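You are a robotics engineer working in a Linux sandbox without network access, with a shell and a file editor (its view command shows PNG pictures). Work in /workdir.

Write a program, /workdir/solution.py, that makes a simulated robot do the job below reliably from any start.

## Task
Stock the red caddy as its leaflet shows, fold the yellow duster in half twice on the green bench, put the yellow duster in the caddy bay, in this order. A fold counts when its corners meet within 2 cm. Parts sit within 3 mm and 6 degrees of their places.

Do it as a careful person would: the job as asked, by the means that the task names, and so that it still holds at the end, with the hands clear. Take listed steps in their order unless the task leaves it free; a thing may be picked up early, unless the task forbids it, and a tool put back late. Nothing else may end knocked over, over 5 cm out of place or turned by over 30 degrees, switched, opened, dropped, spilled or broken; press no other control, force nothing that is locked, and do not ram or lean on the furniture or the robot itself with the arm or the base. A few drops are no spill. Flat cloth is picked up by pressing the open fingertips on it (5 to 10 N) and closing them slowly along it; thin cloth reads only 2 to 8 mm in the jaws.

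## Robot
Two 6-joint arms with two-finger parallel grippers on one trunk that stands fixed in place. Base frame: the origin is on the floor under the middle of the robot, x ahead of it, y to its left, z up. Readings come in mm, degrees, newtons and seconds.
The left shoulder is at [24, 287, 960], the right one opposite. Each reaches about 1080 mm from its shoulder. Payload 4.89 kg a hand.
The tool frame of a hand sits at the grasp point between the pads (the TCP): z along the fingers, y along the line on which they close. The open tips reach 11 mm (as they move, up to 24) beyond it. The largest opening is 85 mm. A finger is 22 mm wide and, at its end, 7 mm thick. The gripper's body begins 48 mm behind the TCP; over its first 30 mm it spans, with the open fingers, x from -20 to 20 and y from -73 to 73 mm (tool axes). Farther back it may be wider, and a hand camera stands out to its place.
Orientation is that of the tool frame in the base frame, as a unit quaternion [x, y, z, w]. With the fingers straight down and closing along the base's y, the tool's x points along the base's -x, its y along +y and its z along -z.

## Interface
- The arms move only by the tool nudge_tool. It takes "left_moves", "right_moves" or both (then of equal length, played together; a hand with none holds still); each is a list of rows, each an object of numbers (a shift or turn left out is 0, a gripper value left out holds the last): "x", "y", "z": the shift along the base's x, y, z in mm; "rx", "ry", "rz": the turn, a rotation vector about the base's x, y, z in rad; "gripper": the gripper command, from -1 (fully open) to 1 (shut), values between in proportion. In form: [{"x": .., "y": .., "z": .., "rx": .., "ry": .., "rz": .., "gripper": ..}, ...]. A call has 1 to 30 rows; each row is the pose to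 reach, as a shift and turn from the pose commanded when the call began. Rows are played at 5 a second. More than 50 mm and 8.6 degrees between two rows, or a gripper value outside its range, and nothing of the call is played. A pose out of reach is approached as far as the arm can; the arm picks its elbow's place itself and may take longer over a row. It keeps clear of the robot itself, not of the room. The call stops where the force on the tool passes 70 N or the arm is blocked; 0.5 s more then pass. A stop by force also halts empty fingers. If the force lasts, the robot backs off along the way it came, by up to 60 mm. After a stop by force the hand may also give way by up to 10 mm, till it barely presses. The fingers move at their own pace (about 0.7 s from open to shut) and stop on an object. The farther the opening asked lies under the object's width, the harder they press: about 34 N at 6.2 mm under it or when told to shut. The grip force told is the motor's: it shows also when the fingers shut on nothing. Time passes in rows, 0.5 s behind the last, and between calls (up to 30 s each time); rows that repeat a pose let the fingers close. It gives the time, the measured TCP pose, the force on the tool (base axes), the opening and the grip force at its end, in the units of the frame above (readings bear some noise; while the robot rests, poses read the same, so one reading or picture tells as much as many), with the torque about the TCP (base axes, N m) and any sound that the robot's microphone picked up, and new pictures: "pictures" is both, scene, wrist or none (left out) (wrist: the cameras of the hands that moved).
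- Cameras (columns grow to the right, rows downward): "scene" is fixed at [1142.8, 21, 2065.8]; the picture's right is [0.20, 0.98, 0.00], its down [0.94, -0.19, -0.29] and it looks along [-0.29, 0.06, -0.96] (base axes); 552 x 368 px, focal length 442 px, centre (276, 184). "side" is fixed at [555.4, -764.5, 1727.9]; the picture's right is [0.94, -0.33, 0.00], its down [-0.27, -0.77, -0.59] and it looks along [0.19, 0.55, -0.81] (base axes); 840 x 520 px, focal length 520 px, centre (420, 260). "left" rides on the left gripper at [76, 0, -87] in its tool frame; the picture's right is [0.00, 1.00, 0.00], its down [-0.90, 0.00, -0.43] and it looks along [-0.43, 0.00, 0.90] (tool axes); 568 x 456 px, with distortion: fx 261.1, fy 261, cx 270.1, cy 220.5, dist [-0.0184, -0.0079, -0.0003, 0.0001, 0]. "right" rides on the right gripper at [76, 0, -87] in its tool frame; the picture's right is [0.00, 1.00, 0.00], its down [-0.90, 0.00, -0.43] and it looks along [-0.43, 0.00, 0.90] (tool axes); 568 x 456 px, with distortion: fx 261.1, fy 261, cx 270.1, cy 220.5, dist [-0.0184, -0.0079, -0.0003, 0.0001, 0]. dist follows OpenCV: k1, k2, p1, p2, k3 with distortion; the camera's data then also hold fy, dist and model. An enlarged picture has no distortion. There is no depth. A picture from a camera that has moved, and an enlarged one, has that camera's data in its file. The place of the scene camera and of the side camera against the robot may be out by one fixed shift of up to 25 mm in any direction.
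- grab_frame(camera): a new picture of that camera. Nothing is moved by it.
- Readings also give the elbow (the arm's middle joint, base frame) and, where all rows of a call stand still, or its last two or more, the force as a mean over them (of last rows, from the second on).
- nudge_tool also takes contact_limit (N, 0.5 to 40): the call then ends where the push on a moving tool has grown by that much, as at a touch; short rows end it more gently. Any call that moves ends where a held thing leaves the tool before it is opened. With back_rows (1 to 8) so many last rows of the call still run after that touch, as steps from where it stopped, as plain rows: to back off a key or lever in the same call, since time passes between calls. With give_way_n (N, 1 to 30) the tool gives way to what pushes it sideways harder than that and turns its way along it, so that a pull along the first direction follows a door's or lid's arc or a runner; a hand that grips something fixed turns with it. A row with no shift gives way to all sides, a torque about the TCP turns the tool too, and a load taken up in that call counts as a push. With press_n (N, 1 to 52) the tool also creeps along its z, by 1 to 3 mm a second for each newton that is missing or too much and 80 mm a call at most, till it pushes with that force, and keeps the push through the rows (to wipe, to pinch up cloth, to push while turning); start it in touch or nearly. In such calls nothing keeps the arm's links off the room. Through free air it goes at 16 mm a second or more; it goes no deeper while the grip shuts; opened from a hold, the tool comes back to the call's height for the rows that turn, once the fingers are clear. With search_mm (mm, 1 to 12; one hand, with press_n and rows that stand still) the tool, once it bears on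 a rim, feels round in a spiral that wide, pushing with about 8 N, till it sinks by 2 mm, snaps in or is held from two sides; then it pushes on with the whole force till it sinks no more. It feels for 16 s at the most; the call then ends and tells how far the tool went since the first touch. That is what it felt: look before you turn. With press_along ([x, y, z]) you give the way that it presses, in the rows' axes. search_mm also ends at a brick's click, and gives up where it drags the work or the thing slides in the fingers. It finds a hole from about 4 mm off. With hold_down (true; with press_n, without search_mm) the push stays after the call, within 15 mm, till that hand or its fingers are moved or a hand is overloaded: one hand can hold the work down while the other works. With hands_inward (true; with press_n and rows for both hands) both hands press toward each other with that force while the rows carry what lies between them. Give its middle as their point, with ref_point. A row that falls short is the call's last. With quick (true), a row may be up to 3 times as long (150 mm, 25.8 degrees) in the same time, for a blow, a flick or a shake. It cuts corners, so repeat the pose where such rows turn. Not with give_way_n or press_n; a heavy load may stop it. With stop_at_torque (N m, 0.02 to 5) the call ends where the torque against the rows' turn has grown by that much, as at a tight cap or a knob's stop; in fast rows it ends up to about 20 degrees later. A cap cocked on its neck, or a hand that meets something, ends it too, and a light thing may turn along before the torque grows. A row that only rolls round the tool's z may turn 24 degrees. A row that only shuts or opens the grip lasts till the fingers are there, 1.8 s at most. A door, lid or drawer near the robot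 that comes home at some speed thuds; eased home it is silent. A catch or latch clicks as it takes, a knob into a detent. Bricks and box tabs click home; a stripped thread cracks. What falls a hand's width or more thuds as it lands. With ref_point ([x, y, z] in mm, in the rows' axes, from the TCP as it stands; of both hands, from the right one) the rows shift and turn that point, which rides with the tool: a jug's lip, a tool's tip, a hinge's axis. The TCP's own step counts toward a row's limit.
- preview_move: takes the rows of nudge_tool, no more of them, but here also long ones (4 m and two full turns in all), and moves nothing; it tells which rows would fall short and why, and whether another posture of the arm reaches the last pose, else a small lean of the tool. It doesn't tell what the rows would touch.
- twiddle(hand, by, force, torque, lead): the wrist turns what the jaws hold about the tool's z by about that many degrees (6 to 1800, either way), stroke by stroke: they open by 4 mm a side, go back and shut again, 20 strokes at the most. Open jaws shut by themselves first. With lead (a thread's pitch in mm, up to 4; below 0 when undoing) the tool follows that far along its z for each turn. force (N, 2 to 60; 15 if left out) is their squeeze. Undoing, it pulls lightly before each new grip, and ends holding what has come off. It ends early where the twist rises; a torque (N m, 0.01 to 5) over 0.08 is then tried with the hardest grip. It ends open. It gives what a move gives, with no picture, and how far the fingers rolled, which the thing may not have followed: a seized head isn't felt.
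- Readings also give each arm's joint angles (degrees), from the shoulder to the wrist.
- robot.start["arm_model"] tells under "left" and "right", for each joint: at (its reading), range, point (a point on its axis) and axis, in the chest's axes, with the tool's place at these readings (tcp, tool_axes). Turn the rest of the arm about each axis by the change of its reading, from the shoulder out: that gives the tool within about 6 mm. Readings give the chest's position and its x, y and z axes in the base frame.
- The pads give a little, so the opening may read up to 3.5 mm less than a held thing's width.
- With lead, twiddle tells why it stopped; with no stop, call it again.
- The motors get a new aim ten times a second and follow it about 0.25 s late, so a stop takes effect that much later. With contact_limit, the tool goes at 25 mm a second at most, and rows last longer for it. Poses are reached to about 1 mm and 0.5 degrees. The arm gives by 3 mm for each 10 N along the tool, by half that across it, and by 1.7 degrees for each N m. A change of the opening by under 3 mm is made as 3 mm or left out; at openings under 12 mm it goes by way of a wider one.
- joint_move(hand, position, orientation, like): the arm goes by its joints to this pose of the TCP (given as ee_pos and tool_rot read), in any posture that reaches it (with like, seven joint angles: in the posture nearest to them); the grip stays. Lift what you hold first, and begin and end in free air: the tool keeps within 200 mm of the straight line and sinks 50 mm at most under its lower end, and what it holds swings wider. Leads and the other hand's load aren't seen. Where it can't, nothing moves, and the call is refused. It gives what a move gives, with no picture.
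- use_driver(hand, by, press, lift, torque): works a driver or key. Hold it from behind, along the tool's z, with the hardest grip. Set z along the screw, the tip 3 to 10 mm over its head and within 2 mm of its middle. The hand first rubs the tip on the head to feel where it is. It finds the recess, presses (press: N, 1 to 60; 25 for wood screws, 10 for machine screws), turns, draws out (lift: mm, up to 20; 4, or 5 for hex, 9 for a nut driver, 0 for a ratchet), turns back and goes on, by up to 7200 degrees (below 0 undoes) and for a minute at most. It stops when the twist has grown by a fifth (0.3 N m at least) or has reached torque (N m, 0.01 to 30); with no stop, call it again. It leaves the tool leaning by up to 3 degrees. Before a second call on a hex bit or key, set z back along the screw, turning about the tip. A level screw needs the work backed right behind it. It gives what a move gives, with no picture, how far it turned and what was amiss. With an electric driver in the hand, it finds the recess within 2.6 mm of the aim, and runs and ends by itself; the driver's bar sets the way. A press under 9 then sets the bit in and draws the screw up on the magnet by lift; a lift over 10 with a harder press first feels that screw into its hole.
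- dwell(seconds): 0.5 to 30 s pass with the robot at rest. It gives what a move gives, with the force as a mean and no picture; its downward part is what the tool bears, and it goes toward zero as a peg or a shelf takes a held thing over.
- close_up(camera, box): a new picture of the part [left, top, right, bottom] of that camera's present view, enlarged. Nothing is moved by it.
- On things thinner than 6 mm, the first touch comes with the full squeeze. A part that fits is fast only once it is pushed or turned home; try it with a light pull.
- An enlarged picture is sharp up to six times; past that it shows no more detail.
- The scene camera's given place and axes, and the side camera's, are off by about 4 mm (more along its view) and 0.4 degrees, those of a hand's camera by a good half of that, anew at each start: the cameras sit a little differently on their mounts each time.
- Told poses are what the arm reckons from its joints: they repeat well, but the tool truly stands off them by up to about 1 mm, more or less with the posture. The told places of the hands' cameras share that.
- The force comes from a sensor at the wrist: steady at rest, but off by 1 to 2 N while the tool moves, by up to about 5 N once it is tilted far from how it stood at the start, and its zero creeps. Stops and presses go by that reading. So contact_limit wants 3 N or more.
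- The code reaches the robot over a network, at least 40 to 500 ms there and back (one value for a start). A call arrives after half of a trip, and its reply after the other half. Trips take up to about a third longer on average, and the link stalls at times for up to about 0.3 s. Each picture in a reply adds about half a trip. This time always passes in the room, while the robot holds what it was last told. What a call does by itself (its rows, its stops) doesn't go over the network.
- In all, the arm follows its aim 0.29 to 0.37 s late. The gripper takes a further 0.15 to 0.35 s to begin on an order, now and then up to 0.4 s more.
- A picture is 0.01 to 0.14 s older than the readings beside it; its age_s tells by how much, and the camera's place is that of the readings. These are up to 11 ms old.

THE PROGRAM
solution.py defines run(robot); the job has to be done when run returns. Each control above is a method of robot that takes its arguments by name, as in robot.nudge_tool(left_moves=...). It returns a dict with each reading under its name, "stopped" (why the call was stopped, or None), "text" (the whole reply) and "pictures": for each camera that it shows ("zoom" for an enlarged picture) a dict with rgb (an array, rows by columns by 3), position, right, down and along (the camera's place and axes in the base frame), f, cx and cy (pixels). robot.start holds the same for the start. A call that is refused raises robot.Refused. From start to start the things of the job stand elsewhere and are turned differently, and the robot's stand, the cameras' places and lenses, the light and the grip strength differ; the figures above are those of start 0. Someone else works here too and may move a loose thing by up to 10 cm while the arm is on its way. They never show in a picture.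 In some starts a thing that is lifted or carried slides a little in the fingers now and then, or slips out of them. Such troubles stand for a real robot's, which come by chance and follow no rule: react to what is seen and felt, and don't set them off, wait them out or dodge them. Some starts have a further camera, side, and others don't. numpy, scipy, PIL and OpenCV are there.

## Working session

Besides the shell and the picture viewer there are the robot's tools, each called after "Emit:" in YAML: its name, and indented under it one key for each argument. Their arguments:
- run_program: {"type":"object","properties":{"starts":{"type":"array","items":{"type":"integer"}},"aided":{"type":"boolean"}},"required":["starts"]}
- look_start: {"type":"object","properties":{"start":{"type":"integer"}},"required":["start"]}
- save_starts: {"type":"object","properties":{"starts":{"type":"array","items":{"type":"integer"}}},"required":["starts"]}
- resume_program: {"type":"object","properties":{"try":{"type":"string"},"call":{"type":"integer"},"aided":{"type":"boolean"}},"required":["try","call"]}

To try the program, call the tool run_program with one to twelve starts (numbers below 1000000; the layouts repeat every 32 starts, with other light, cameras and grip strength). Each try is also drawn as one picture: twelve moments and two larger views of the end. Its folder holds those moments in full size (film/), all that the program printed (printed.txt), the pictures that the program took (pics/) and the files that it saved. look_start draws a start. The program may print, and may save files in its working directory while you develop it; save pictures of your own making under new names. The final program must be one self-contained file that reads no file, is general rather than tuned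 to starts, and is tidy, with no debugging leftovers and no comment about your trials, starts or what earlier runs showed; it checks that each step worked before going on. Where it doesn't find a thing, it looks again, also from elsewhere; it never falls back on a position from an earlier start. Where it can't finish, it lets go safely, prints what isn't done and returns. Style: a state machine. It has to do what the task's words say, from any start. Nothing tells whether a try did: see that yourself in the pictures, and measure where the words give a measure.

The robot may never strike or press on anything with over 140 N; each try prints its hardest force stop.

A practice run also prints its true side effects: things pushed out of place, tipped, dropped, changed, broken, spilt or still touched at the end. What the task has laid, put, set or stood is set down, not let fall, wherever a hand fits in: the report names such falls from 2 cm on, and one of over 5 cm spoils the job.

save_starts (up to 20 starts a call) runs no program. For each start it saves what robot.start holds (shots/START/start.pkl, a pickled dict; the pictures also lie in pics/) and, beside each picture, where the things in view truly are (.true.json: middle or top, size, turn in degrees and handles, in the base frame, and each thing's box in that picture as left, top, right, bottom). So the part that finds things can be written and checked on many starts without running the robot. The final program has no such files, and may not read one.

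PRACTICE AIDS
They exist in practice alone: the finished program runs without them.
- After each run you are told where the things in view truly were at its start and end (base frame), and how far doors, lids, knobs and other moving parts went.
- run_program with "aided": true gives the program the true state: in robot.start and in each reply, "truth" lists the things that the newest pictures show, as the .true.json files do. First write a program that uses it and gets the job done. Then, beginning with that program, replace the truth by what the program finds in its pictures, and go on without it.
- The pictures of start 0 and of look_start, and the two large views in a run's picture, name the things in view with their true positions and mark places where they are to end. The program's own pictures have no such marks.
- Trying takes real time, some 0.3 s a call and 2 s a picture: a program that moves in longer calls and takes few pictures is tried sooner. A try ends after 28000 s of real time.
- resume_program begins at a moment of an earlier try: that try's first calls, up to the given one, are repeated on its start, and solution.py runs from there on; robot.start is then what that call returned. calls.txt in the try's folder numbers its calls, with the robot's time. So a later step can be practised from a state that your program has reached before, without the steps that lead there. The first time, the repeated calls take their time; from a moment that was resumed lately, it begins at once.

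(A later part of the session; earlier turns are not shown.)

```bash
cd /workdir; ./mk exp/dbg.py; python3 -c "import solution"; cat src/70_stock.py
```

```text
# ---------------------------------------------------------------- the states that stock the caddy

# Views of the caddy and what stands around it: the target in its axes, distance, heading and tilt.
SURVEY_VIEWS = (((-58, -89, 0), 406, -80, 25), ((-82, 89, 0), 406, 100, 25),
                ((94, 34, 0), 274, 45, 25), ((-70, 0, 0), 330, 180, 25))
LEFT_HAND_VIEWS = (((40, -20, 0), 330, -80, 25), ((60, 60, 0), 300, -20, 25))
ROLL_FORCE = 4.0
SURE_MATCH = 0.33


def offset_between(bottle, a, b):
    """How far either end of the bottle lies from one stand to the other."""
    top = bottle_height(bottle) * (a.axis - b.axis)
    return max(np.linalg.norm(a.foot - b.foot), np.linalg.norm(a.foot - b.foot + top))


def carried_along(pose, old, new):
    """The pose that is to the new stand what this one is to the old."""
    spin = Rotation.from_rotvec(np.cross(old.axis, new.axis)).as_matrix()
    return Pose(new.foot + spin @ (pose.pos - old.foot), spin @ pose.rot)


class Stocking:
    """Takes the bottles to their holes, one after the other."""

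    def __init__(self, place):
        self.place, self.rig = place, place.rig
        self.seated, self.vain_searches = set(), 0
        self.bottle = self.plan = self.held = self.last_place = None

    # ---- helpers

    def waiting(self):
        return [bottle for bottle in BOTTLES if bottle not in self.seated]

    def survey_views(self, side, layout):
        caddy = self.place.caddy
        return [self.place.look_from(side, caddy.to_base(target), distance, caddy.place[2] + heading, tilt)
                for target, distance, heading, tilt in layout]

    def views_around(self, target):
        side = "right" if target[1] < self.place.caddy.origin[1] + 300 else "left"
        outward = heading_of(target - SHOULDER[side])
        views = [self.place.look_from(side, above(target, 20.0), 280.0, outward + heading, 40)
                 for heading in (-95, 0, 90)]
        self.follow_caddy(views, side)
        return views

    def free_places(self, bottle, centre, radius):
        """The places around the centre that are on the bench and not taken by another bottle."""
        places = around(centre, radius)
        places = places[(self.place.bench.depth(places) > 0)
                        & (self.place.caddy.to_local(places)[:, 0] < CADDY_FAR + 40)]
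        for other, stand in self.place.stands.items():
            if other != bottle:
                places = places[np.linalg.norm((places - stand.foot)[:, :2], axis=1) > bottle_radius(other) + 5]
        return places

    def sight(self, bottle, views, centre, radius, fallen=False):
        """The bottle's stand around the centre as these views show it (or None), and its match."""
        places = self.free_places(bottle, centre, radius)
        if not len(places):
            return None, 0.0
        found = [find_standing(bottle, views, self.place.caddy, places)]
        if fallen:
            stand, score = find_fallen(bottle, views, self.place.room(without=bottle), places)
            found.append((stand, 0.9 * score * (not upright(stand))))
        stand, score = best_of(found)
        return (stand, score) if score > least_match(bottle) else (None, 0.0)

    def follow(self, bottle, view):
        """The bottle's stand in a close view: where it was last, or where it has rolled or was moved to."""
        last = self.place.stands[bottle]
        if not upright(last):
            stand, score = refine(bottle, last, [view], [left_of(last.axis)], [UP])
            return stand if score > least_match(bottle) else None
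        stand, score = refine(bottle, last, [view], np.eye(3)[:2])
        return stand if score > SURE_MATCH else self.sight(bottle, [view], last.foot, 120.0)[0]

    def in_seat(self, bottle, views, least=0.0):
        offset, score = seat_match(bottle, views, self.place.caddy)
        return score > max(least, least_match(bottle)) and offset < 5

    def follow_caddy(self, views, side):
        """Take note if the caddy was pushed or moved; gives whether these views show it where it is noted."""
        place = self.place
        starts = [place.caddy, search_caddy(views) or place.caddy]
        (near, _, near_share), (far, _, far_share) = (fit_caddy(views, start, place.mounts[side], 10.0, 0.05)
                                                      for start in starts)
        caddy, share = (far, far_share) if far_share > near_share + 0.1 else (near, near_share)
        if share > 0.45 and max(span(caddy.seat(bottle), place.caddy.seat(bottle)) for bottle in BOTTLES) > 2:
            place.caddy = caddy
            place.stands.update({bottle: Stand(caddy.seat(bottle), UP) for bottle in self.seated})
        return share > 0.45 or near_share > 0.27 and span(near.origin, place.caddy.origin) < 5

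    def holds(self):
        """Whether the jaws are still shut on the bottle's body."""
        width = 2 * radius_at(self.bottle, self.plan.grasp.height)
        return abs(self.rig.opening(self.plan.side) - width) < 4 and self.rig.squeezes(self.plan.side)

    def make_plan(self):
        """Into its hole if it is the bottle's turn and one grasp will do; else to a spare place first."""
        bottle, stand = self.bottle, self.place.stands[self.bottle]
        room = self.place.room(without=bottle)
        spare = [goal for goal in spare_stands(room, bottle) if not upright(stand) or span(goal.foot, stand.foot) > 40]
        if not upright(stand):
            goal_sets = [spare, spare_stands(room, bottle, (150, 210)), spare_stands(room, bottle, (-30, 30))]
        elif bottle == self.waiting()[0]:
            goal_sets = [[Stand(self.place.caddy.seat(bottle), UP)], spare]
        else:
            goal_sets = [spare]
        return first_plan(room, bottle, stand, goal_sets)

    # ---- states

    def find_caddy(self):
        place = self.place
        caddy = search_caddy(place.overview())
        for y in (-150.0, -400.0, 100.0):
            if caddy is None:
                place.go_alone("right", Pose(np.array([680.0, y, 1100.0]), tool_axes(toward(0), 25)))
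                caddy = search_caddy([place.look("right")])
        if caddy is None:
            raise Setback("the caddy is not to be seen")
        place.caddy, place.bench = caddy, Bench(caddy.to_base([-300, 0, 0]), caddy.place[2])
        return State.SURVEY

    def survey(self):
        place = self.place
        views = self.survey_views("right", SURVEY_VIEWS)
        caddy, mount, share = fit_caddy(views, search_caddy(views) or place.caddy, np.zeros(6), 20.0, 2.5)
        bench = find_bench(views, caddy)
        if share < 0.7 or bench is None:
            raise Setback("the caddy and the bench's edge do not show clearly")
        place.caddy, place.bench, place.mounts["right"] = caddy, bench, mount
        for bottle in sorted(BOTTLES, key=lambda bottle: -bottle_radius(bottle)):
            stand, _ = self.sight(bottle, views, caddy.origin, 450.0)
            if stand:
                place.stands[bottle] = stand
        _, mount, share = fit_caddy(self.survey_views("left", LEFT_HAND_VIEWS), caddy, np.zeros(6), 0.5, 2.5)
        if share > 0.6:
            place.mounts["left"] = mount
        return State.CHOOSE_BOTTLE

    def choose_bottle(self):
        if not self.waiting():
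            return State.INSPECT_RACK
        self.bottle = self.waiting()[0]
        return State.HOVER if self.bottle in self.place.stands else State.SEARCH_BENCH

    def hover(self):
        """Come over the bottle, until it is seen to rest where the plan has it."""
        place, bottle = self.place, self.bottle
        for _ in range(5):
            stand = place.stands[bottle]
            self.last_place = middle_of(bottle, stand)
            self.plan = plan = self.make_plan()
            if plan is None:
                return State.ROLL_CLEAR if abs(stand.axis[2]) < 0.3 else State.MAKE_ROOM
            lift = bottle_points(bottle, stand)[:, 2].max() + 40 - plan.pick.pos[2]
            place.go_alone(plan.side, shifted(plan.pick, lift * UP), 2 * bottle_radius(bottle) + plan.grasp.slack)
            seen = self.follow(bottle, place.look(plan.side))
            if seen is None:
                return State.SEARCH_NEARBY
            place.stands[bottle] = seen
            if offset_between(bottle, seen, stand) < (4 if upright(stand) else 7):
                self.plan = plan._replace(pick=carried_along(plan.pick, stand, seen))
                return State.GRASP
        raise Setback(f"the {bottle.name} does not stay in its place")

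    def grasp(self):
        place, bottle, plan = self.place, self.bottle, self.plan
        stand, width = place.stands[bottle], 2 * bottle_radius(bottle)
        self.rig.reach({plan.side: [plan.pick]}, pace=20.0, contact_limit=6)
        seen = self.follow(bottle, place.look(plan.side)) if upright(stand) else stand
        if seen is None or span(seen.foot, stand.foot) > 7:
            raise Setback(f"the {bottle.name} is not between the fingers")
        self.rig.settle(plan.side, carried_along(plan.pick, stand, seen))
        self.rig.grip([plan.side], [width + 8, width + 2, width - 3, 0, 0, 0])
        if not self.holds():
            raise Setback(f"the jaws did not shut on the {bottle.name}")
        hand = self.rig.pose(plan.side)
        self.held, self.vain_searches = Stand((seen.foot - hand.pos) @ hand.rot, seen.axis @ hand.rot), 0
        return State.CARRY

    def carry(self):
        plan = self.plan
        route = carry_route(self.place.room(without=self.bottle), plan.side, self.bottle, self.held,
                            self.rig.pose(plan.side), plan.place)
        self.rig.reach({plan.side: route}, pace=25.0, rest=1)
        self.rig.settle(plan.side, route[-1])
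        if not self.holds():
            raise Setback(f"the {self.bottle.name} has slipped")
        return State.LOWER

    def lower(self):
        """Let the bottle down until it touches; on the rim of its hole, feel for the way in."""
        plan, rig = self.plan, self.rig
        bottom = shifted(plan.place, -4 * UP)

        def is_down():
            return self.holds() and rig.pose(plan.side).pos[2] < plan.place.pos[2] + 12

        rig.move({plan.side: [bottom]}, pace=4.0, contact_limit=6)
        if self.holds() and not is_down():
            rig.grip([plan.side], [None] * 3, press_n=8, press_along=DOWN, search_mm=4)
        if not is_down():
            raise Setback(f"the {self.bottle.name} did not go down to its place")
        return State.RELEASE

    def release(self):
        place, bottle, plan = self.place, self.bottle, self.plan
        self.rig.grip([plan.side], [2 * bottle_radius(bottle) + RELEASE_SLACK] * 3)
        place.rise([plan.side], bottle_height(bottle) + 25)
        place.stands[bottle], self.last_place = plan.goal, middle_of(bottle, plan.goal)
        if span(plan.goal.foot, place.caddy.seat(bottle)) > 1:
            return State.CHOOSE_BOTTLE
        views = [place.look(plan.side)]
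        if not (self.follow_caddy(views, plan.side) and self.in_seat(bottle, views, SURE_MATCH)):
            return State.SEARCH_NEARBY
        self.seated.add(bottle)
        return State.CHOOSE_BOTTLE

    def let_go(self):
        """Set down on a clear spot what the jaws still hold, open them and draw the hand up."""
        place, bottle, side = self.place, self.bottle, self.plan.side
        hand = self.rig.pose(side)
        if self.rig.squeezes(side) and self.rig.opening(side) > 3:
            spots = [stand.foot for stand in spare_stands(place.room(without=bottle), bottle)]
            spot = min(spots, key=lambda spot: span(spot, hand.pos), default=hand.pos)
            self.rig.move({side: [shifted(hand, 32 * UP)]}, pace=15.0)
            self.rig.move({side: [Pose(above(spot, hand.pos[2] + 32 - BENCH_Z), hand.rot)]}, pace=15.0, contact_limit=5)
            over = self.rig.pose(side)
            drop = lowest_point(over, 0.0) - BENCH_Z - FLOOR_HEIGHT - 2
            self.rig.move({side: [shifted(over, -drop * UP)]}, pace=4.0, contact_limit=5)
        self.last_place = self.rig.pose(side).pos
        self.rig.grip([side], [2 * bottle_radius(bottle) + 12] * 4)
        place.rise([side], SAFE_Z - BENCH_Z)
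        return State.SEARCH_NEARBY

    def roll_clear(self):
        """Roll a lying bottle away from what keeps the fingers from its sides."""
        place, bottle, rig = self.place, self.bottle, self.rig
        side, pose, stroke = plan_roll(place.room(without=bottle), bottle, place.stands[bottle])
        place.go_alone(side, shifted(pose, 40 * UP), 0.0)
        rig.move({side: [shifted(pose, 10 * UP)]}, pace=10.0, contact_limit=5)
        rig.grip([side], [None] * 6, press_n=ROLL_FORCE, press_along=DOWN)
        rig.move({side: [shifted(rig.pose(side), stroke)]}, pace=2.0, rest=1, press_n=ROLL_FORCE, press_along=DOWN)
        place.rise([side], SAFE_Z - BENCH_Z)
        return State.SEARCH_NEARBY

    def make_room(self):
        """Turn to the nearest waiting neighbour, to set it out of the way."""
        middles = {bottle: middle_of(bottle, stand) for bottle, stand in self.place.stands.items()}
        gaps = {other: span(middles[other], middles[self.bottle])
                for other in self.waiting() if other in middles and other != self.bottle}
        if min(gaps.values(), default=np.inf) > 130:
            raise Setback(f"no hand can take the {self.bottle.name} where it is")
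        self.bottle = min(gaps, key=gaps.get)
        return State.HOVER

    def search_nearby(self):
        """Look from three sides at the place where the bottle was last."""
        place, bottle = self.place, self.bottle
        self.vain_searches += 1
        if self.vain_searches > 3:
            return State.SEARCH_BENCH
        views = self.views_around(self.last_place)
        stand, score = self.sight(bottle, views, self.last_place, 150.0, fallen=True)
        seat = place.caddy.seat(bottle)
        if span(seat, self.last_place) < 110 and self.in_seat(bottle, views, 0.9 * score):
            place.stands[bottle] = Stand(seat, UP)
            self.seated.add(bottle)
            return State.CHOOSE_BOTTLE
        if stand is None:
            return State.SEARCH_BENCH
        wrong_way = label_sense(bottle, stand, views) < (-0.15 if stand.axis[2] > 0.5 else 0.0)
        place.stands[bottle] = turned_over(bottle, stand) if wrong_way else stand
        return State.CHOOSE_BOTTLE

    def search_bench(self):
        place, bottle = self.place, self.bottle
        place.stands.pop(bottle, None)
        self.vain_searches = 0
        views = self.survey_views("right", SURVEY_VIEWS)
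        views.append(place.look_from("left", place.caddy.to_base([0, 380, 0]), 420.0, 100, 15))
        stand, _ = self.sight(bottle, views, place.caddy.origin, 600.0, fallen=True)
        if stand is None:
            raise Setback(f"the {bottle.name} is not to be seen")
        self.last_place = middle_of(bottle, stand)
        return State.SEARCH_NEARBY

    def inspect_rack(self):
        views = self.survey_views("right", (((HOLE_ROW, 0, 40), 260, 0, 40),))
        self.follow_caddy(views, "right")
        for bottle in BOTTLES:
            seat = self.place.caddy.seat(bottle)
            if (bottle in self.seated and not self.in_seat(bottle, views)
                    and not self.in_seat(bottle, self.views_around(seat))):
                self.seated.remove(bottle)
                self.bottle, self.last_place = bottle, seat
                return State.SEARCH_NEARBY
        return State.SEARCH_DUSTER
```

Emit:
run_program:
  starts: [48,66,68,51,37,41,45,49]
  aided: true

```text
start 48: the program ran to its end; ended at 476 s after 190 calls; force stops 0; side effects: none; picture: runs/046_start48/film.png
truly, at the start (base frame, mm): oil dropper middle [689.0, -380.0, 791.0], turned 33.0 degrees; thread locker middle [646.0, -37.0, 775.0], turned 175.0 degrees; grease pot middle [661.0, -140.0, 767.0], turned -97.0 degrees; sealant stick middle [677.0, -275.0, 777.0], turned -100.0 degrees; leak tester middle [663.0, 86.0, 787.0], turned -172.0 degrees; graphite puffer middle [733.0, 65.0, 778.0], turned 60.0 degrees; yellow duster middle [798.0, 338.0, 742.0], its own corners [[618.0, 421.0, 741.0], [694.0, 174.0, 741.0], [981.0, 238.0, 741.0], [896.0, 522.0, 741.0]], 94% lying open; green bench top [946.0, 160.0, 740.0], turned -90.0 degrees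; caddy bay top [823.0, -140.0, 744.0], turned -90.0 degrees
truly, at the end (base frame, mm): oil dropper middle [964.0, -16.0, 795.0], turned -104.0 degrees; thread locker middle [966.0, -60.0, 779.0], turned 63.0 degrees; grease pot middle [964.0, -111.0, 771.0], turned 119.0 degrees; sealant stick middle [964.0, -163.0, 781.0], turned 164.0 degrees; leak tester middle [964.0, -213.0, 791.0], turned -160.0 degrees; graphite puffer middle [964.0, -265.0, 782.0], turned 93.0 degrees; yellow duster middle [826.0, -142.0, 750.0], its own corners [[765.0, -69.0, 746.0], [761.0, -68.0, 748.0], [759.0, -73.0, 749.0], [763.0, -71.0, 745.0]], 26% lying open; green bench top [946.0, 160.0, 740.0], turned -90.0 degrees; caddy bay top [823.0, -140.0, 744.0], turned -90.0 degrees
The job is done.

start 66: the program ran to its end; ended at 566 s after 213 calls; force stops 0; side effects: none; picture: runs/046_start66/film.png
truly, at the start (base frame, mm): oil dropper middle [720.0, -308.0, 791.0], turned -61.0 degrees; thread locker middle [712.0, -116.0, 775.0], turned -91.0 degrees; grease pot middle [700.0, -196.0, 767.0], turned 133.0 degrees; sealant stick middle [733.0, -505.0, 777.0], turned 154.0 degrees; leak tester middle [870.0, -1.0, 787.0], turned -119.0 degrees; graphite puffer middle [718.0, -51.0, 778.0], turned 112.0 degrees; yellow duster middle [850.0, 214.0, 742.0], its own corners [[687.0, 328.0, 741.0], [719.0, 71.0, 741.0], [1013.0, 84.0, 741.0], [978.0, 378.0, 741.0]], 94% lying open; green bench top [996.0, 60.0, 740.0], turned -90.0 degrees; caddy bay top [873.0, -240.0, 744.0], turned -90.0 degrees; red caddy middle [906.0, -240.0, 753.0], turned -90.0 degrees
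truly, at the end (base frame, mm): oil dropper middle [1014.0, -117.0, 795.0], turned 147.0 degrees; thread locker middle [1015.0, -161.0, 779.0], turned -75.0 degrees; grease pot middle [1015.0, -211.0, 771.0], turned -3.0 degrees; sealant stick middle [1015.0, -262.0, 781.0], turned -70.0 degrees; leak tester middle [1015.0, -311.0, 791.0], turned -95.0 degrees; graphite puffer middle [1015.0, -366.0, 782.0], turned -16.0 degrees; yellow duster middle [878.0, -196.0, 750.0], its own corners [[815.0, -122.0, 746.0], [813.0, -122.0, 750.0], [810.0, -127.0, 751.0], [814.0, -125.0, 745.0]], 27% lying open; green bench top [996.0, 60.0, 740.0], turned -90.0 degrees; caddy bay top [873.0, -240.0, 744.0], turned -90.0 degrees
The job is done.

start 68: the program ran to its end; ended at 533 s after 194 calls; force stops 0; side effects: none; picture: runs/046_start68/film.png
truly, at the start (base frame, mm): oil dropper middle [673.0, -289.0, 791.0], turned 71.0 degrees; thread locker middle [796.0, -369.0, 775.0], turned -170.0 degrees; grease pot middle [704.0, -138.0, 767.0], turned -17.0 degrees; sealant stick middle [854.0, 1.0, 777.0], turned 85.0 degrees; leak tester middle [703.0, 3.0, 787.0], turned -143.0 degrees; graphite puffer middle [725.0, -66.0, 778.0], turned 83.0 degrees; yellow duster middle [851.0, 280.0, 742.0], its own corners [[742.0, 446.0, 741.0], [676.0, 196.0, 741.0], [954.0, 98.0, 741.0], [1031.0, 384.0, 741.0]], 94% lying open; green bench top [996.0, 110.0, 740.0], turned -90.0 degrees; caddy bay top [873.0, -190.0, 744.0], turned -90.0 degrees
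truly, at the end (base frame, mm): oil dropper middle [1014.0, -66.0, 795.0], turned -71.0 degrees; thread locker middle [1014.0, -111.0, 779.0], turned 118.0 degrees; grease pot middle [1015.0, -160.0, 771.0], turned 8.0 degrees; sealant stick middle [1015.0, -212.0, 781.0], turned 45.0 degrees; leak tester middle [1015.0, -263.0, 791.0], turned 137.0 degrees; graphite puffer middle [1014.0, -317.0, 782.0], turned -33.0 degrees; yellow duster middle [872.0, -179.0, 750.0], its own corners [[809.0, -108.0, 747.0], [809.0, -103.0, 748.0], [806.0, -109.0, 751.0], [811.0, -109.0, 745.0]], 26% lying open; green bench top [996.0, 110.0, 740.0], turned -90.0 degrees; caddy bay top [873.0, -191.0, 744.0], turned -90.0 degrees
The job is done.

start 51: the program ran to its end; ended at 523 s after 207 calls; force stops 0; side effects: none; picture: runs/046_start51/film.png
truly, at the start (base frame, mm): oil dropper middle [697.0, -193.0, 791.0], turned -112.0 degrees; thread locker middle [747.0, 105.0, 775.0], turned 57.0 degrees; grease pot middle [734.0, -391.0, 767.0], turned 100.0 degrees; sealant stick middle [698.0, -127.0, 777.0], turned 109.0 degrees; leak tester middle [857.0, 99.0, 787.0], turned 91.0 degrees; graphite puffer middle [727.0, -79.0, 778.0], turned 12.0 degrees; yellow duster middle [884.0, 300.0, 742.0], its own corners [[702.0, 380.0, 741.0], [783.0, 134.0, 741.0], [1069.0, 204.0, 741.0], [978.0, 486.0, 741.0]], 94% lying open; green bench top [996.0, 160.0, 740.0], turned -90.0 degrees; caddy bay top [873.0, -140.0, 744.0], turned -90.0 degrees; red caddy middle [906.0, -140.0, 753.0], turned -90.0 degrees
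truly, at the end (base frame, mm): oil dropper middle [1015.0, -17.0, 795.0], turned 115.0 degrees; thread locker middle [1015.0, -61.0, 779.0], turned 68.0 degrees; grease pot middle [1016.0, -111.0, 771.0], turned -47.0 degrees; sealant stick middle [1015.0, -163.0, 781.0], turned 141.0 degrees; leak tester middle [1016.0, -212.0, 791.0], turned 107.0 degrees; graphite puffer middle [1016.0, -266.0, 782.0], turned -108.0 degrees; yellow duster middle [878.0, -142.0, 748.0], its own corners [[809.0, -70.0, 750.0], [809.0, -72.0, 751.0], [811.0, -74.0, 753.0], [804.0, -76.0, 745.0]], 27% lying open; green bench top [996.0, 160.0, 740.0], turned -90.0 degrees; caddy bay top [873.0, -140.0, 744.0], turned -90.0 degrees
CARRY: stopped in row 8 (right hand): the held thing left the tool; the commanded pose is now the measured one
The job is done.

start 37: the program ran to its end; ended at 463 s after 197 calls; force stops 0; side effects: none; picture: runs/046_start37/film.png
truly, at the start (base frame, mm): oil dropper middle [749.0, -392.0, 791.0], turned -178.0 degrees; thread locker middle [720.0, 49.0, 775.0], turned 45.0 degrees; grease pot middle [648.0, -108.0, 767.0], turned 66.0 degrees; sealant stick middle [665.0, -302.0, 777.0], turned 109.0 degrees; leak tester middle [657.0, 36.0, 787.0], turned -143.0 degrees; graphite puffer middle [830.0, 49.0, 778.0], turned 88.0 degrees; yellow duster middle [832.0, 316.0, 742.0], its own corners [[655.0, 407.0, 741.0], [721.0, 157.0, 741.0], [1011.0, 209.0, 741.0], [937.0, 495.0, 741.0]], 94% lying open; green bench top [946.0, 160.0, 740.0], turned -90.0 degrees; caddy bay top [823.0, -140.0, 744.0], turned -90.0 degrees; red caddy middle [856.0, -140.0, 753.0], turned -90.0 degrees
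truly, at the end (base frame, mm): oil dropper middle [965.0, -17.0, 795.0], turned 46.0 degrees; thread locker middle [965.0, -61.0, 779.0], turned -35.0 degrees; grease pot middle [966.0, -111.0, 771.0], turned -77.0 degrees; sealant stick middle [966.0, -163.0, 781.0], turned 13.0 degrees; leak tester middle [965.0, -213.0, 791.0], turned 73.0 degrees; graphite puffer middle [965.0, -266.0, 782.0], turned 119.0 degrees; yellow duster middle [827.0, -141.0, 748.0], its own corners [[753.0, -70.0, 745.0], [756.0, -71.0, 753.0], [756.0, -77.0, 754.0], [750.0, -76.0, 745.0]], 27% lying open; green bench top [946.0, 160.0, 740.0], turned -90.0 degrees; caddy bay top [823.0, -140.0, 744.0], turned -90.0 degrees
The job is done.

start 41: the program ran to its end; ended at 501 s after 188 calls; force stops 0; side effects: none; picture: runs/046_start41/film.png
truly, at the start (base frame, mm): oil dropper middle [663.0, -163.0, 791.0], turned -117.0 degrees; thread locker middle [701.0, 5.0, 775.0], turned -47.0 degrees; grease pot middle [683.0, -392.0, 767.0], turned 40.0 degrees; sealant stick middle [630.0, -218.0, 777.0], turned 84.0 degrees; leak tester middle [667.0, -97.0, 787.0], turned -88.0 degrees; graphite puffer middle [864.0, 41.0, 778.0], turned -63.0 degrees; yellow duster middle [856.0, 213.0, 742.0], its own corners [[704.0, 341.0, 741.0], [713.0, 82.0, 741.0], [1007.0, 69.0, 741.0], [998.0, 365.0, 741.0]], 93% lying open; green bench top [946.0, 110.0, 740.0], turned -90.0 degrees; caddy bay top [823.0, -190.0, 744.0], turned -90.0 degrees; red caddy middle [856.0, -190.0, 753.0], turned -90.0 degrees
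truly, at the end (base frame, mm): oil dropper middle [965.0, -68.0, 795.0], turned -125.0 degrees; thread locker middle [966.0, -111.0, 779.0], turned -143.0 degrees; grease pot middle [966.0, -161.0, 771.0], turned -81.0 degrees; sealant stick middle [965.0, -213.0, 781.0], turned -20.0 degrees; leak tester middle [965.0, -263.0, 791.0], turned 138.0 degrees; graphite puffer middle [965.0, -315.0, 782.0], turned -31.0 degrees; yellow duster middle [830.0, -190.0, 748.0], its own corners [[758.0, -119.0, 746.0], [762.0, -119.0, 751.0], [762.0, -123.0, 753.0], [757.0, -120.0, 745.0]], 27% lying open; green bench top [946.0, 110.0, 740.0], turned -90.0 degrees; caddy bay top [823.0, -190.0, 744.0], turned -90.0 degrees
The job is done.

start 45: the program ran to its end; ended at 969 s after 313 calls; force stops 0; side effects: none; picture: runs/046_start45/film.png
truly, at the start (base frame, mm): oil dropper middle [657.0, -283.0, 791.0], turned -70.0 degrees; thread locker middle [637.0, 39.0, 775.0], turned 67.0 degrees; grease pot middle [649.0, -44.0, 767.0], turned -12.0 degrees; sealant stick middle [734.0, -420.0, 777.0], turned -27.0 degrees; leak tester middle [727.0, 25.0, 787.0], turned 44.0 degrees; graphite puffer middle [621.0, 144.0, 778.0], turned -22.0 degrees; yellow duster middle [802.0, 275.0, 742.0], its own corners [[630.0, 374.0, 741.0], [684.0, 121.0, 741.0], [975.0, 160.0, 741.0], [916.0, 449.0, 741.0]], 94% lying open; green bench top [946.0, 110.0, 740.0], turned -90.0 degrees; caddy bay top [823.0, -190.0, 744.0], turned -90.0 degrees; red caddy middle [856.0, -190.0, 753.0], turned -90.0 degrees
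truly, at the end (base frame, mm): oil dropper middle [964.0, -66.0, 795.0], turned 90.0 degrees; thread locker middle [966.0, -110.0, 779.0], turned -54.0 degrees; grease pot middle [966.0, -160.0, 771.0], turned -162.0 degrees; sealant stick middle [965.0, -213.0, 781.0], turned -114.0 degrees; leak tester middle [964.0, -263.0, 791.0], turned 55.0 degrees; graphite puffer middle [813.0, 196.0, 755.0], turned -102.0 degrees; yellow duster middle [802.0, 275.0, 742.0], its own corners [[630.0, 374.0, 741.0], [684.0, 121.0, 741.0], [975.0, 160.0, 741.0], [916.0, 449.0, 741.0]], 94% lying open; green bench top [946.0, 110.0, 740.0], turned -90.0 degrees; caddy bay top [824.0, -190.0, 744.0], turned -90.0 degrees
CARRY: stopped in row 8 (right hand): the held thing left the tool; the commanded pose is now the measured one
CARRY: stopped in row 6 (right hand): the held thing left the tool; the commanded pose is now the measured one
CARRY: stopped in row 17 (right hand): the held thing left the tool; the commanded pose is now the measured one
Not done: the graphite puffer is not in its hole; the duster is not folded twice; the duster is not in the bay.

start 49: the program ran to its end; ended at 500 s after 181 calls; force stops 0; side effects: none; picture: runs/046_start49/film.png
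truly, at the start (base frame, mm): oil dropper middle [659.0, -267.0, 791.0], turned -29.0 degrees; thread locker middle [608.0, -193.0, 775.0], turned -134.0 degrees; grease pot middle [644.0, -132.0, 767.0], turned -1.0 degrees; sealant stick middle [655.0, -336.0, 777.0], turned -49.0 degrees; leak tester middle [630.0, 60.0, 787.0], turned -11.0 degrees; graphite puffer middle [741.0, 56.0, 778.0], turned -137.0 degrees; yellow duster middle [770.0, 298.0, 742.0], its own corners [[616.0, 424.0, 741.0], [628.0, 166.0, 741.0], [922.0, 156.0, 741.0], [911.0, 451.0, 741.0]], 94% lying open; green bench top [946.0, 160.0, 740.0], turned -90.0 degrees; caddy bay top [823.0, -140.0, 744.0], turned -90.0 degrees; red caddy middle [856.0, -140.0, 753.0], turned -90.0 degrees
truly, at the end (base frame, mm): oil dropper middle [964.0, -16.0, 795.0], turned 171.0 degrees; thread locker middle [964.0, -61.0, 779.0], turned 90.0 degrees; grease pot middle [965.0, -111.0, 771.0], turned -144.0 degrees; sealant stick middle [965.0, -163.0, 781.0], turned -137.0 degrees; leak tester middle [965.0, -213.0, 791.0], turned -162.0 degrees; graphite puffer middle [965.0, -265.0, 782.0], turned -105.0 degrees; yellow duster middle [828.0, -140.0, 748.0], its own corners [[758.0, -67.0, 746.0], [759.0, -69.0, 752.0], [758.0, -74.0, 754.0], [753.0, -73.0, 745.0]], 27% lying open; green bench top [946.0, 160.0, 740.0], turned -90.0 degrees; caddy bay top [823.0, -140.0, 744.0], turned -90.0 degrees
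The job is done.
```

```bash
cd /workdir; python3 tools/cl.py 046; python3 tools/sum.py 046; grep -n "" runs/046_start45/notes.txt | sed -n '1,200p' | cut -c1-190 | awk 'NR>28' | head -90
```

```text
 37 F1 0,-5 5,-7 a a | F2 2,2 2,0 -5,1 <10> a a a | c3 -14 | END 3,6 6,5 6,-1 <12>
 41 F1 0,-7 5,-7 a a | F2 1,0 1,-3 -3,-3 <9> a a a | c3 -14 | END 1,1 5,1 5,-3 <10>
 45 !! stopped in row 8 (right hand): the held !! stopped in row 6 (right hand): the held !! stopped in row 17 (right hand): the hel
 48 F1 0,-8 6,-8 a a | F2 1,-1 1,-4 -4,-3 <10> a a a | c3 -15 | END 2,2 -2,3 -4,-2 <8>
 49 F1 1,-8 5,-7 a a | F2 2,0 -1,1 -5,1 <9> a a a | c3 -13 | END 5,6 6,4 5,-1 <11>
 51 !! stopped in row 8 (right hand): the held F1 0,-1 7,-8 a a | F2 2,0 -1,0 -2,-1 <12> a a a | c3 -13 | END 5,6 5,4 7,2 <11>
 66 F1 1,-6 6,-8 a a a a a | F2 1,2 1,6 -3,8 <10> a a a | c3 -9 | END 1,3 -1,3 -4,-2 <9>
 68 F1 -1,-8 4,-10 a a | F2 1,-1 7,-3 0,-1 <10> a a a | c3 -15 | END -2,1 -2,6 -5,0 <8>
046_start37 F1<6 10> a a F2<10> a a a END<12>
046_start41 F1<8 10> a a F2<9> a a a END<10>
046_start45 !! r 8 (right hand): the held thing left the tool NEAR(oil d err [ 0.2 0.1 -0.2] tilt 0 axis [0.0, 0.0,) !! r 6 (right hand): the held thing left the tool NEAR(greas err [0.1 0.3 0.5] tilt 0 axis [0.0, 0.0, 1) NEAR(graph err [ 175.6 -672.5 0. ] tilt 0 axis [0.0, ) BENC(graph) NEAR(graph err [-0.1 0.2 0. ] tilt 0 axis [0.0, 0.0, ) !! r 17 (right hand): the held thing left the too NEAR(graph err [-191.7 -52.8 23. ] tilt 90 axis [0.0,) BENC(graph) NEAR(graph) BENC(graph) NEAR(graph) BENC(graph) NEAR(graph) BENC(graph) NEAR(graph) BENC(graph) NEAR(graph) BENC(graph) NEAR(graph) BENC(graph) NEAR(graph)
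046_start48 search[it sank and bears agai] F1<9 12> a a F2<10> a a a END<8>
046_start49 F1<10 10> a a F2<9> a a a END<11>
046_start51 search[it sank and bears agai] !! r 8 (right hand): the held thing left the tool NEAR(greas err [ 0.2 -0.7 0.5] tilt 0 axis [0.0, 0.0,) F1<13 13> a a F2<12> a a a END<11>
046_start66 F1<6 12> a a a a a F2<10> a a a END<9>
046_start68 search[    stop 107.7 ['press] search[it sank and bears agai] search[it sank and bears agai] search[it sank and bears agai] F1<10 12> a a F2<10> a a a END<8>
29: 229  28s 25 SEARCH_NEARBY greas err [0.1 0.3 0.5] tilt 0 axis [0.0, 0.0, 1.0]
30: 239  11s 26 HOVER greas err [-0.2  0.4  0.5] tilt 0 axis [0.0, 0.0, 1.0] right (30, 46, 6.0, 20.0) score 13.8
31: 246   7s 27 GRASP greas err [-0.2  0.4  0.5] tilt 0 axis [0.0, 0.0, 1.0] w 46.3 off [-295.2  104.3   -3.8] F [0.6, 1.4, 0.5]
32: 254  11s 27 CARRY greas err [-0.2  0.4  0.5] tilt 0 axis [0.0, 0.0, 1.0] w 46.3 off [ 0.1 -0.  55. ] F [-0.5, -0.1, 1.4]
33: 258   6s 27 LOWER greas err [-0.2  0.4  0.5] tilt 0 axis [0.0, 0.0, 1.0] w 46.3 off [ 0.1 -0.1  0.2] F [-0.2, -0.4, 2.5]
34: 261   6s 28 RELEASE greas err [-0.4  0.2  0.3] tilt 0 axis [0.0, 0.0, 1.0]
35: 268   9s 29 HOVER seala err [-0.5  0.2  0.5] tilt 0 axis [0.0, 0.0, 1.0] right (30, 64, 6.0, 20.0) score 13.5
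36: 279  11s 30 GRASP seala err [-0.5  0.2  0.5] tilt 0 axis [0.0, 0.0, 1.0] w 23.9 off [-229.6 -206.    -3.9] F [1.2, 2.4, 0.0]
37: 289  14s 30 CARRY seala err [-0.5  0.2  0.5] tilt 0 axis [0.0, 0.0, 1.0] w 23.9 off [-0.3 -0.1 55. ] F [0.2, 1.5, 1.4]
38: 293   6s 30 LOWER seala err [-0.5  0.2  0.5] tilt 0 axis [0.0, 0.0, 1.0] w 23.9 off [-0.   0.1  0.2] F [0.4, 0.7, 3.2]
39: 296   6s 31 RELEASE seala err [0.6 1.2 0.3] tilt 0 axis [0.0, 0.0, 1.0]
40: 302   6s 32 HOVER leak  err [ 1.2 -0.1  0. ] tilt 0 axis [0.0, 0.0, 1.0] right (30, 52, 6.0, 20.0) score 13.3
41: 313  12s 33 GRASP leak  err [ 1.2 -0.1  0. ] tilt 0 axis [0.0, 0.0, 1.0] w 40.0 off [-237.8  287.    -3.3] F [-1.0, 0.0, 2.1]
42: 323  14s 33 CARRY leak  err [ 1.2 -0.1  0. ] tilt 0 axis [0.0, 0.0, 1.0] w 40.0 off [ 0.1 -0.2 55. ] F [-0.2, 0.6, 0.8]
43: 327   6s 33 LOWER leak  err [ 1.2 -0.1  0. ] tilt 0 axis [0.0, 0.0, 1.0] w 39.6 off [-0.7  0.4  2.2] F [0.4, 0.4, 2.5]
44: 330   6s 34 RELEASE leak  err [ 1.6  1.2 -0.2] tilt 0 axis [0.0, 0.0, 1.0]
45: 343  15s 36 HOVER graph err [ 175.6 -672.5    0. ] tilt 0 axis [0.0, 0.0, 1.0] right (30, 58, 6.0, 20.0) score 13.6
46: 363  28s 39 SEARCH_NEARBY graph err [ 175.6 -672.5    0. ] tilt 0 axis [0.0, 0.0, 1.0]
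47: 399  41s 44 SEARCH_BENCH graph
48:    label graphite puffer 0.45
49: 427  33s 47 SEARCH_NEARBY graph err [-0.1  0.2  0. ] tilt 0 axis [0.0, 0.0, 1.0]
50: 444  15s 48 HOVER graph err [ 0.3 -0.8  0. ] tilt 0 axis [0.0, 0.0, 1.0] right (30, 58, 6.0, 20.0) score 13.2
51: 455  10s 49 GRASP graph err [ 0.3 -0.8  0. ] tilt 0 axis [0.0, 0.0, 1.0] w 28.8 off [-344.7  459.2   -4.3] F [-0.1, 0.0, 2.4]
52:    stop 459.0 [] row 17 (right hand): the held thing left the tool; the commanded pose is now th
53:  !! Setback stopped in row 17 (right hand): the held thing left the tool; the commanded pose is now the measured one
54: 459   6s 49 CARRY graph err [ 0.3 -0.8  0. ] tilt 0 axis [0.0, 0.0, 1.0] w 0.4 off [-222.6  263.4   52.7] F [-0.4, 0.7, 2.5]
55: 463   4s 49 LET_GO graph err [ 0.3 -0.8  0. ] tilt 0 axis [0.0, 0.0, 1.0] w 41.2 off [-223.   263.3   94.1] F [-0.2, 0.7, 2.2]
56: 487  24s 52 SEARCH_NEARBY graph err [-191.7  -52.8   23. ] tilt 90 axis [0.0, 0.0, 1.0]
57: 522  33s 57 SEARCH_BENCH graph
58: 553  26s 60 SEARCH_NEARBY graph
59: 589  35s 65 SEARCH_BENCH graph
60: 620  27s 68 SEARCH_NEARBY graph
61: 656  33s 73 SEARCH_BENCH graph
62: 687  25s 76 SEARCH_NEARBY graph
63: 724  32s 81 SEARCH_BENCH graph
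64: 755  28s 84 SEARCH_NEARBY graph
65: 792  32s 89 SEARCH_BENCH graph
66: 823  23s 92 SEARCH_NEARBY graph
67: 860  29s 97 SEARCH_BENCH graph
68: 891  22s 100 SEARCH_NEARBY graph
69: 927  29s 105 SEARCH_BENCH graph
70: 958  22s 108 SEARCH_NEARBY graph
```

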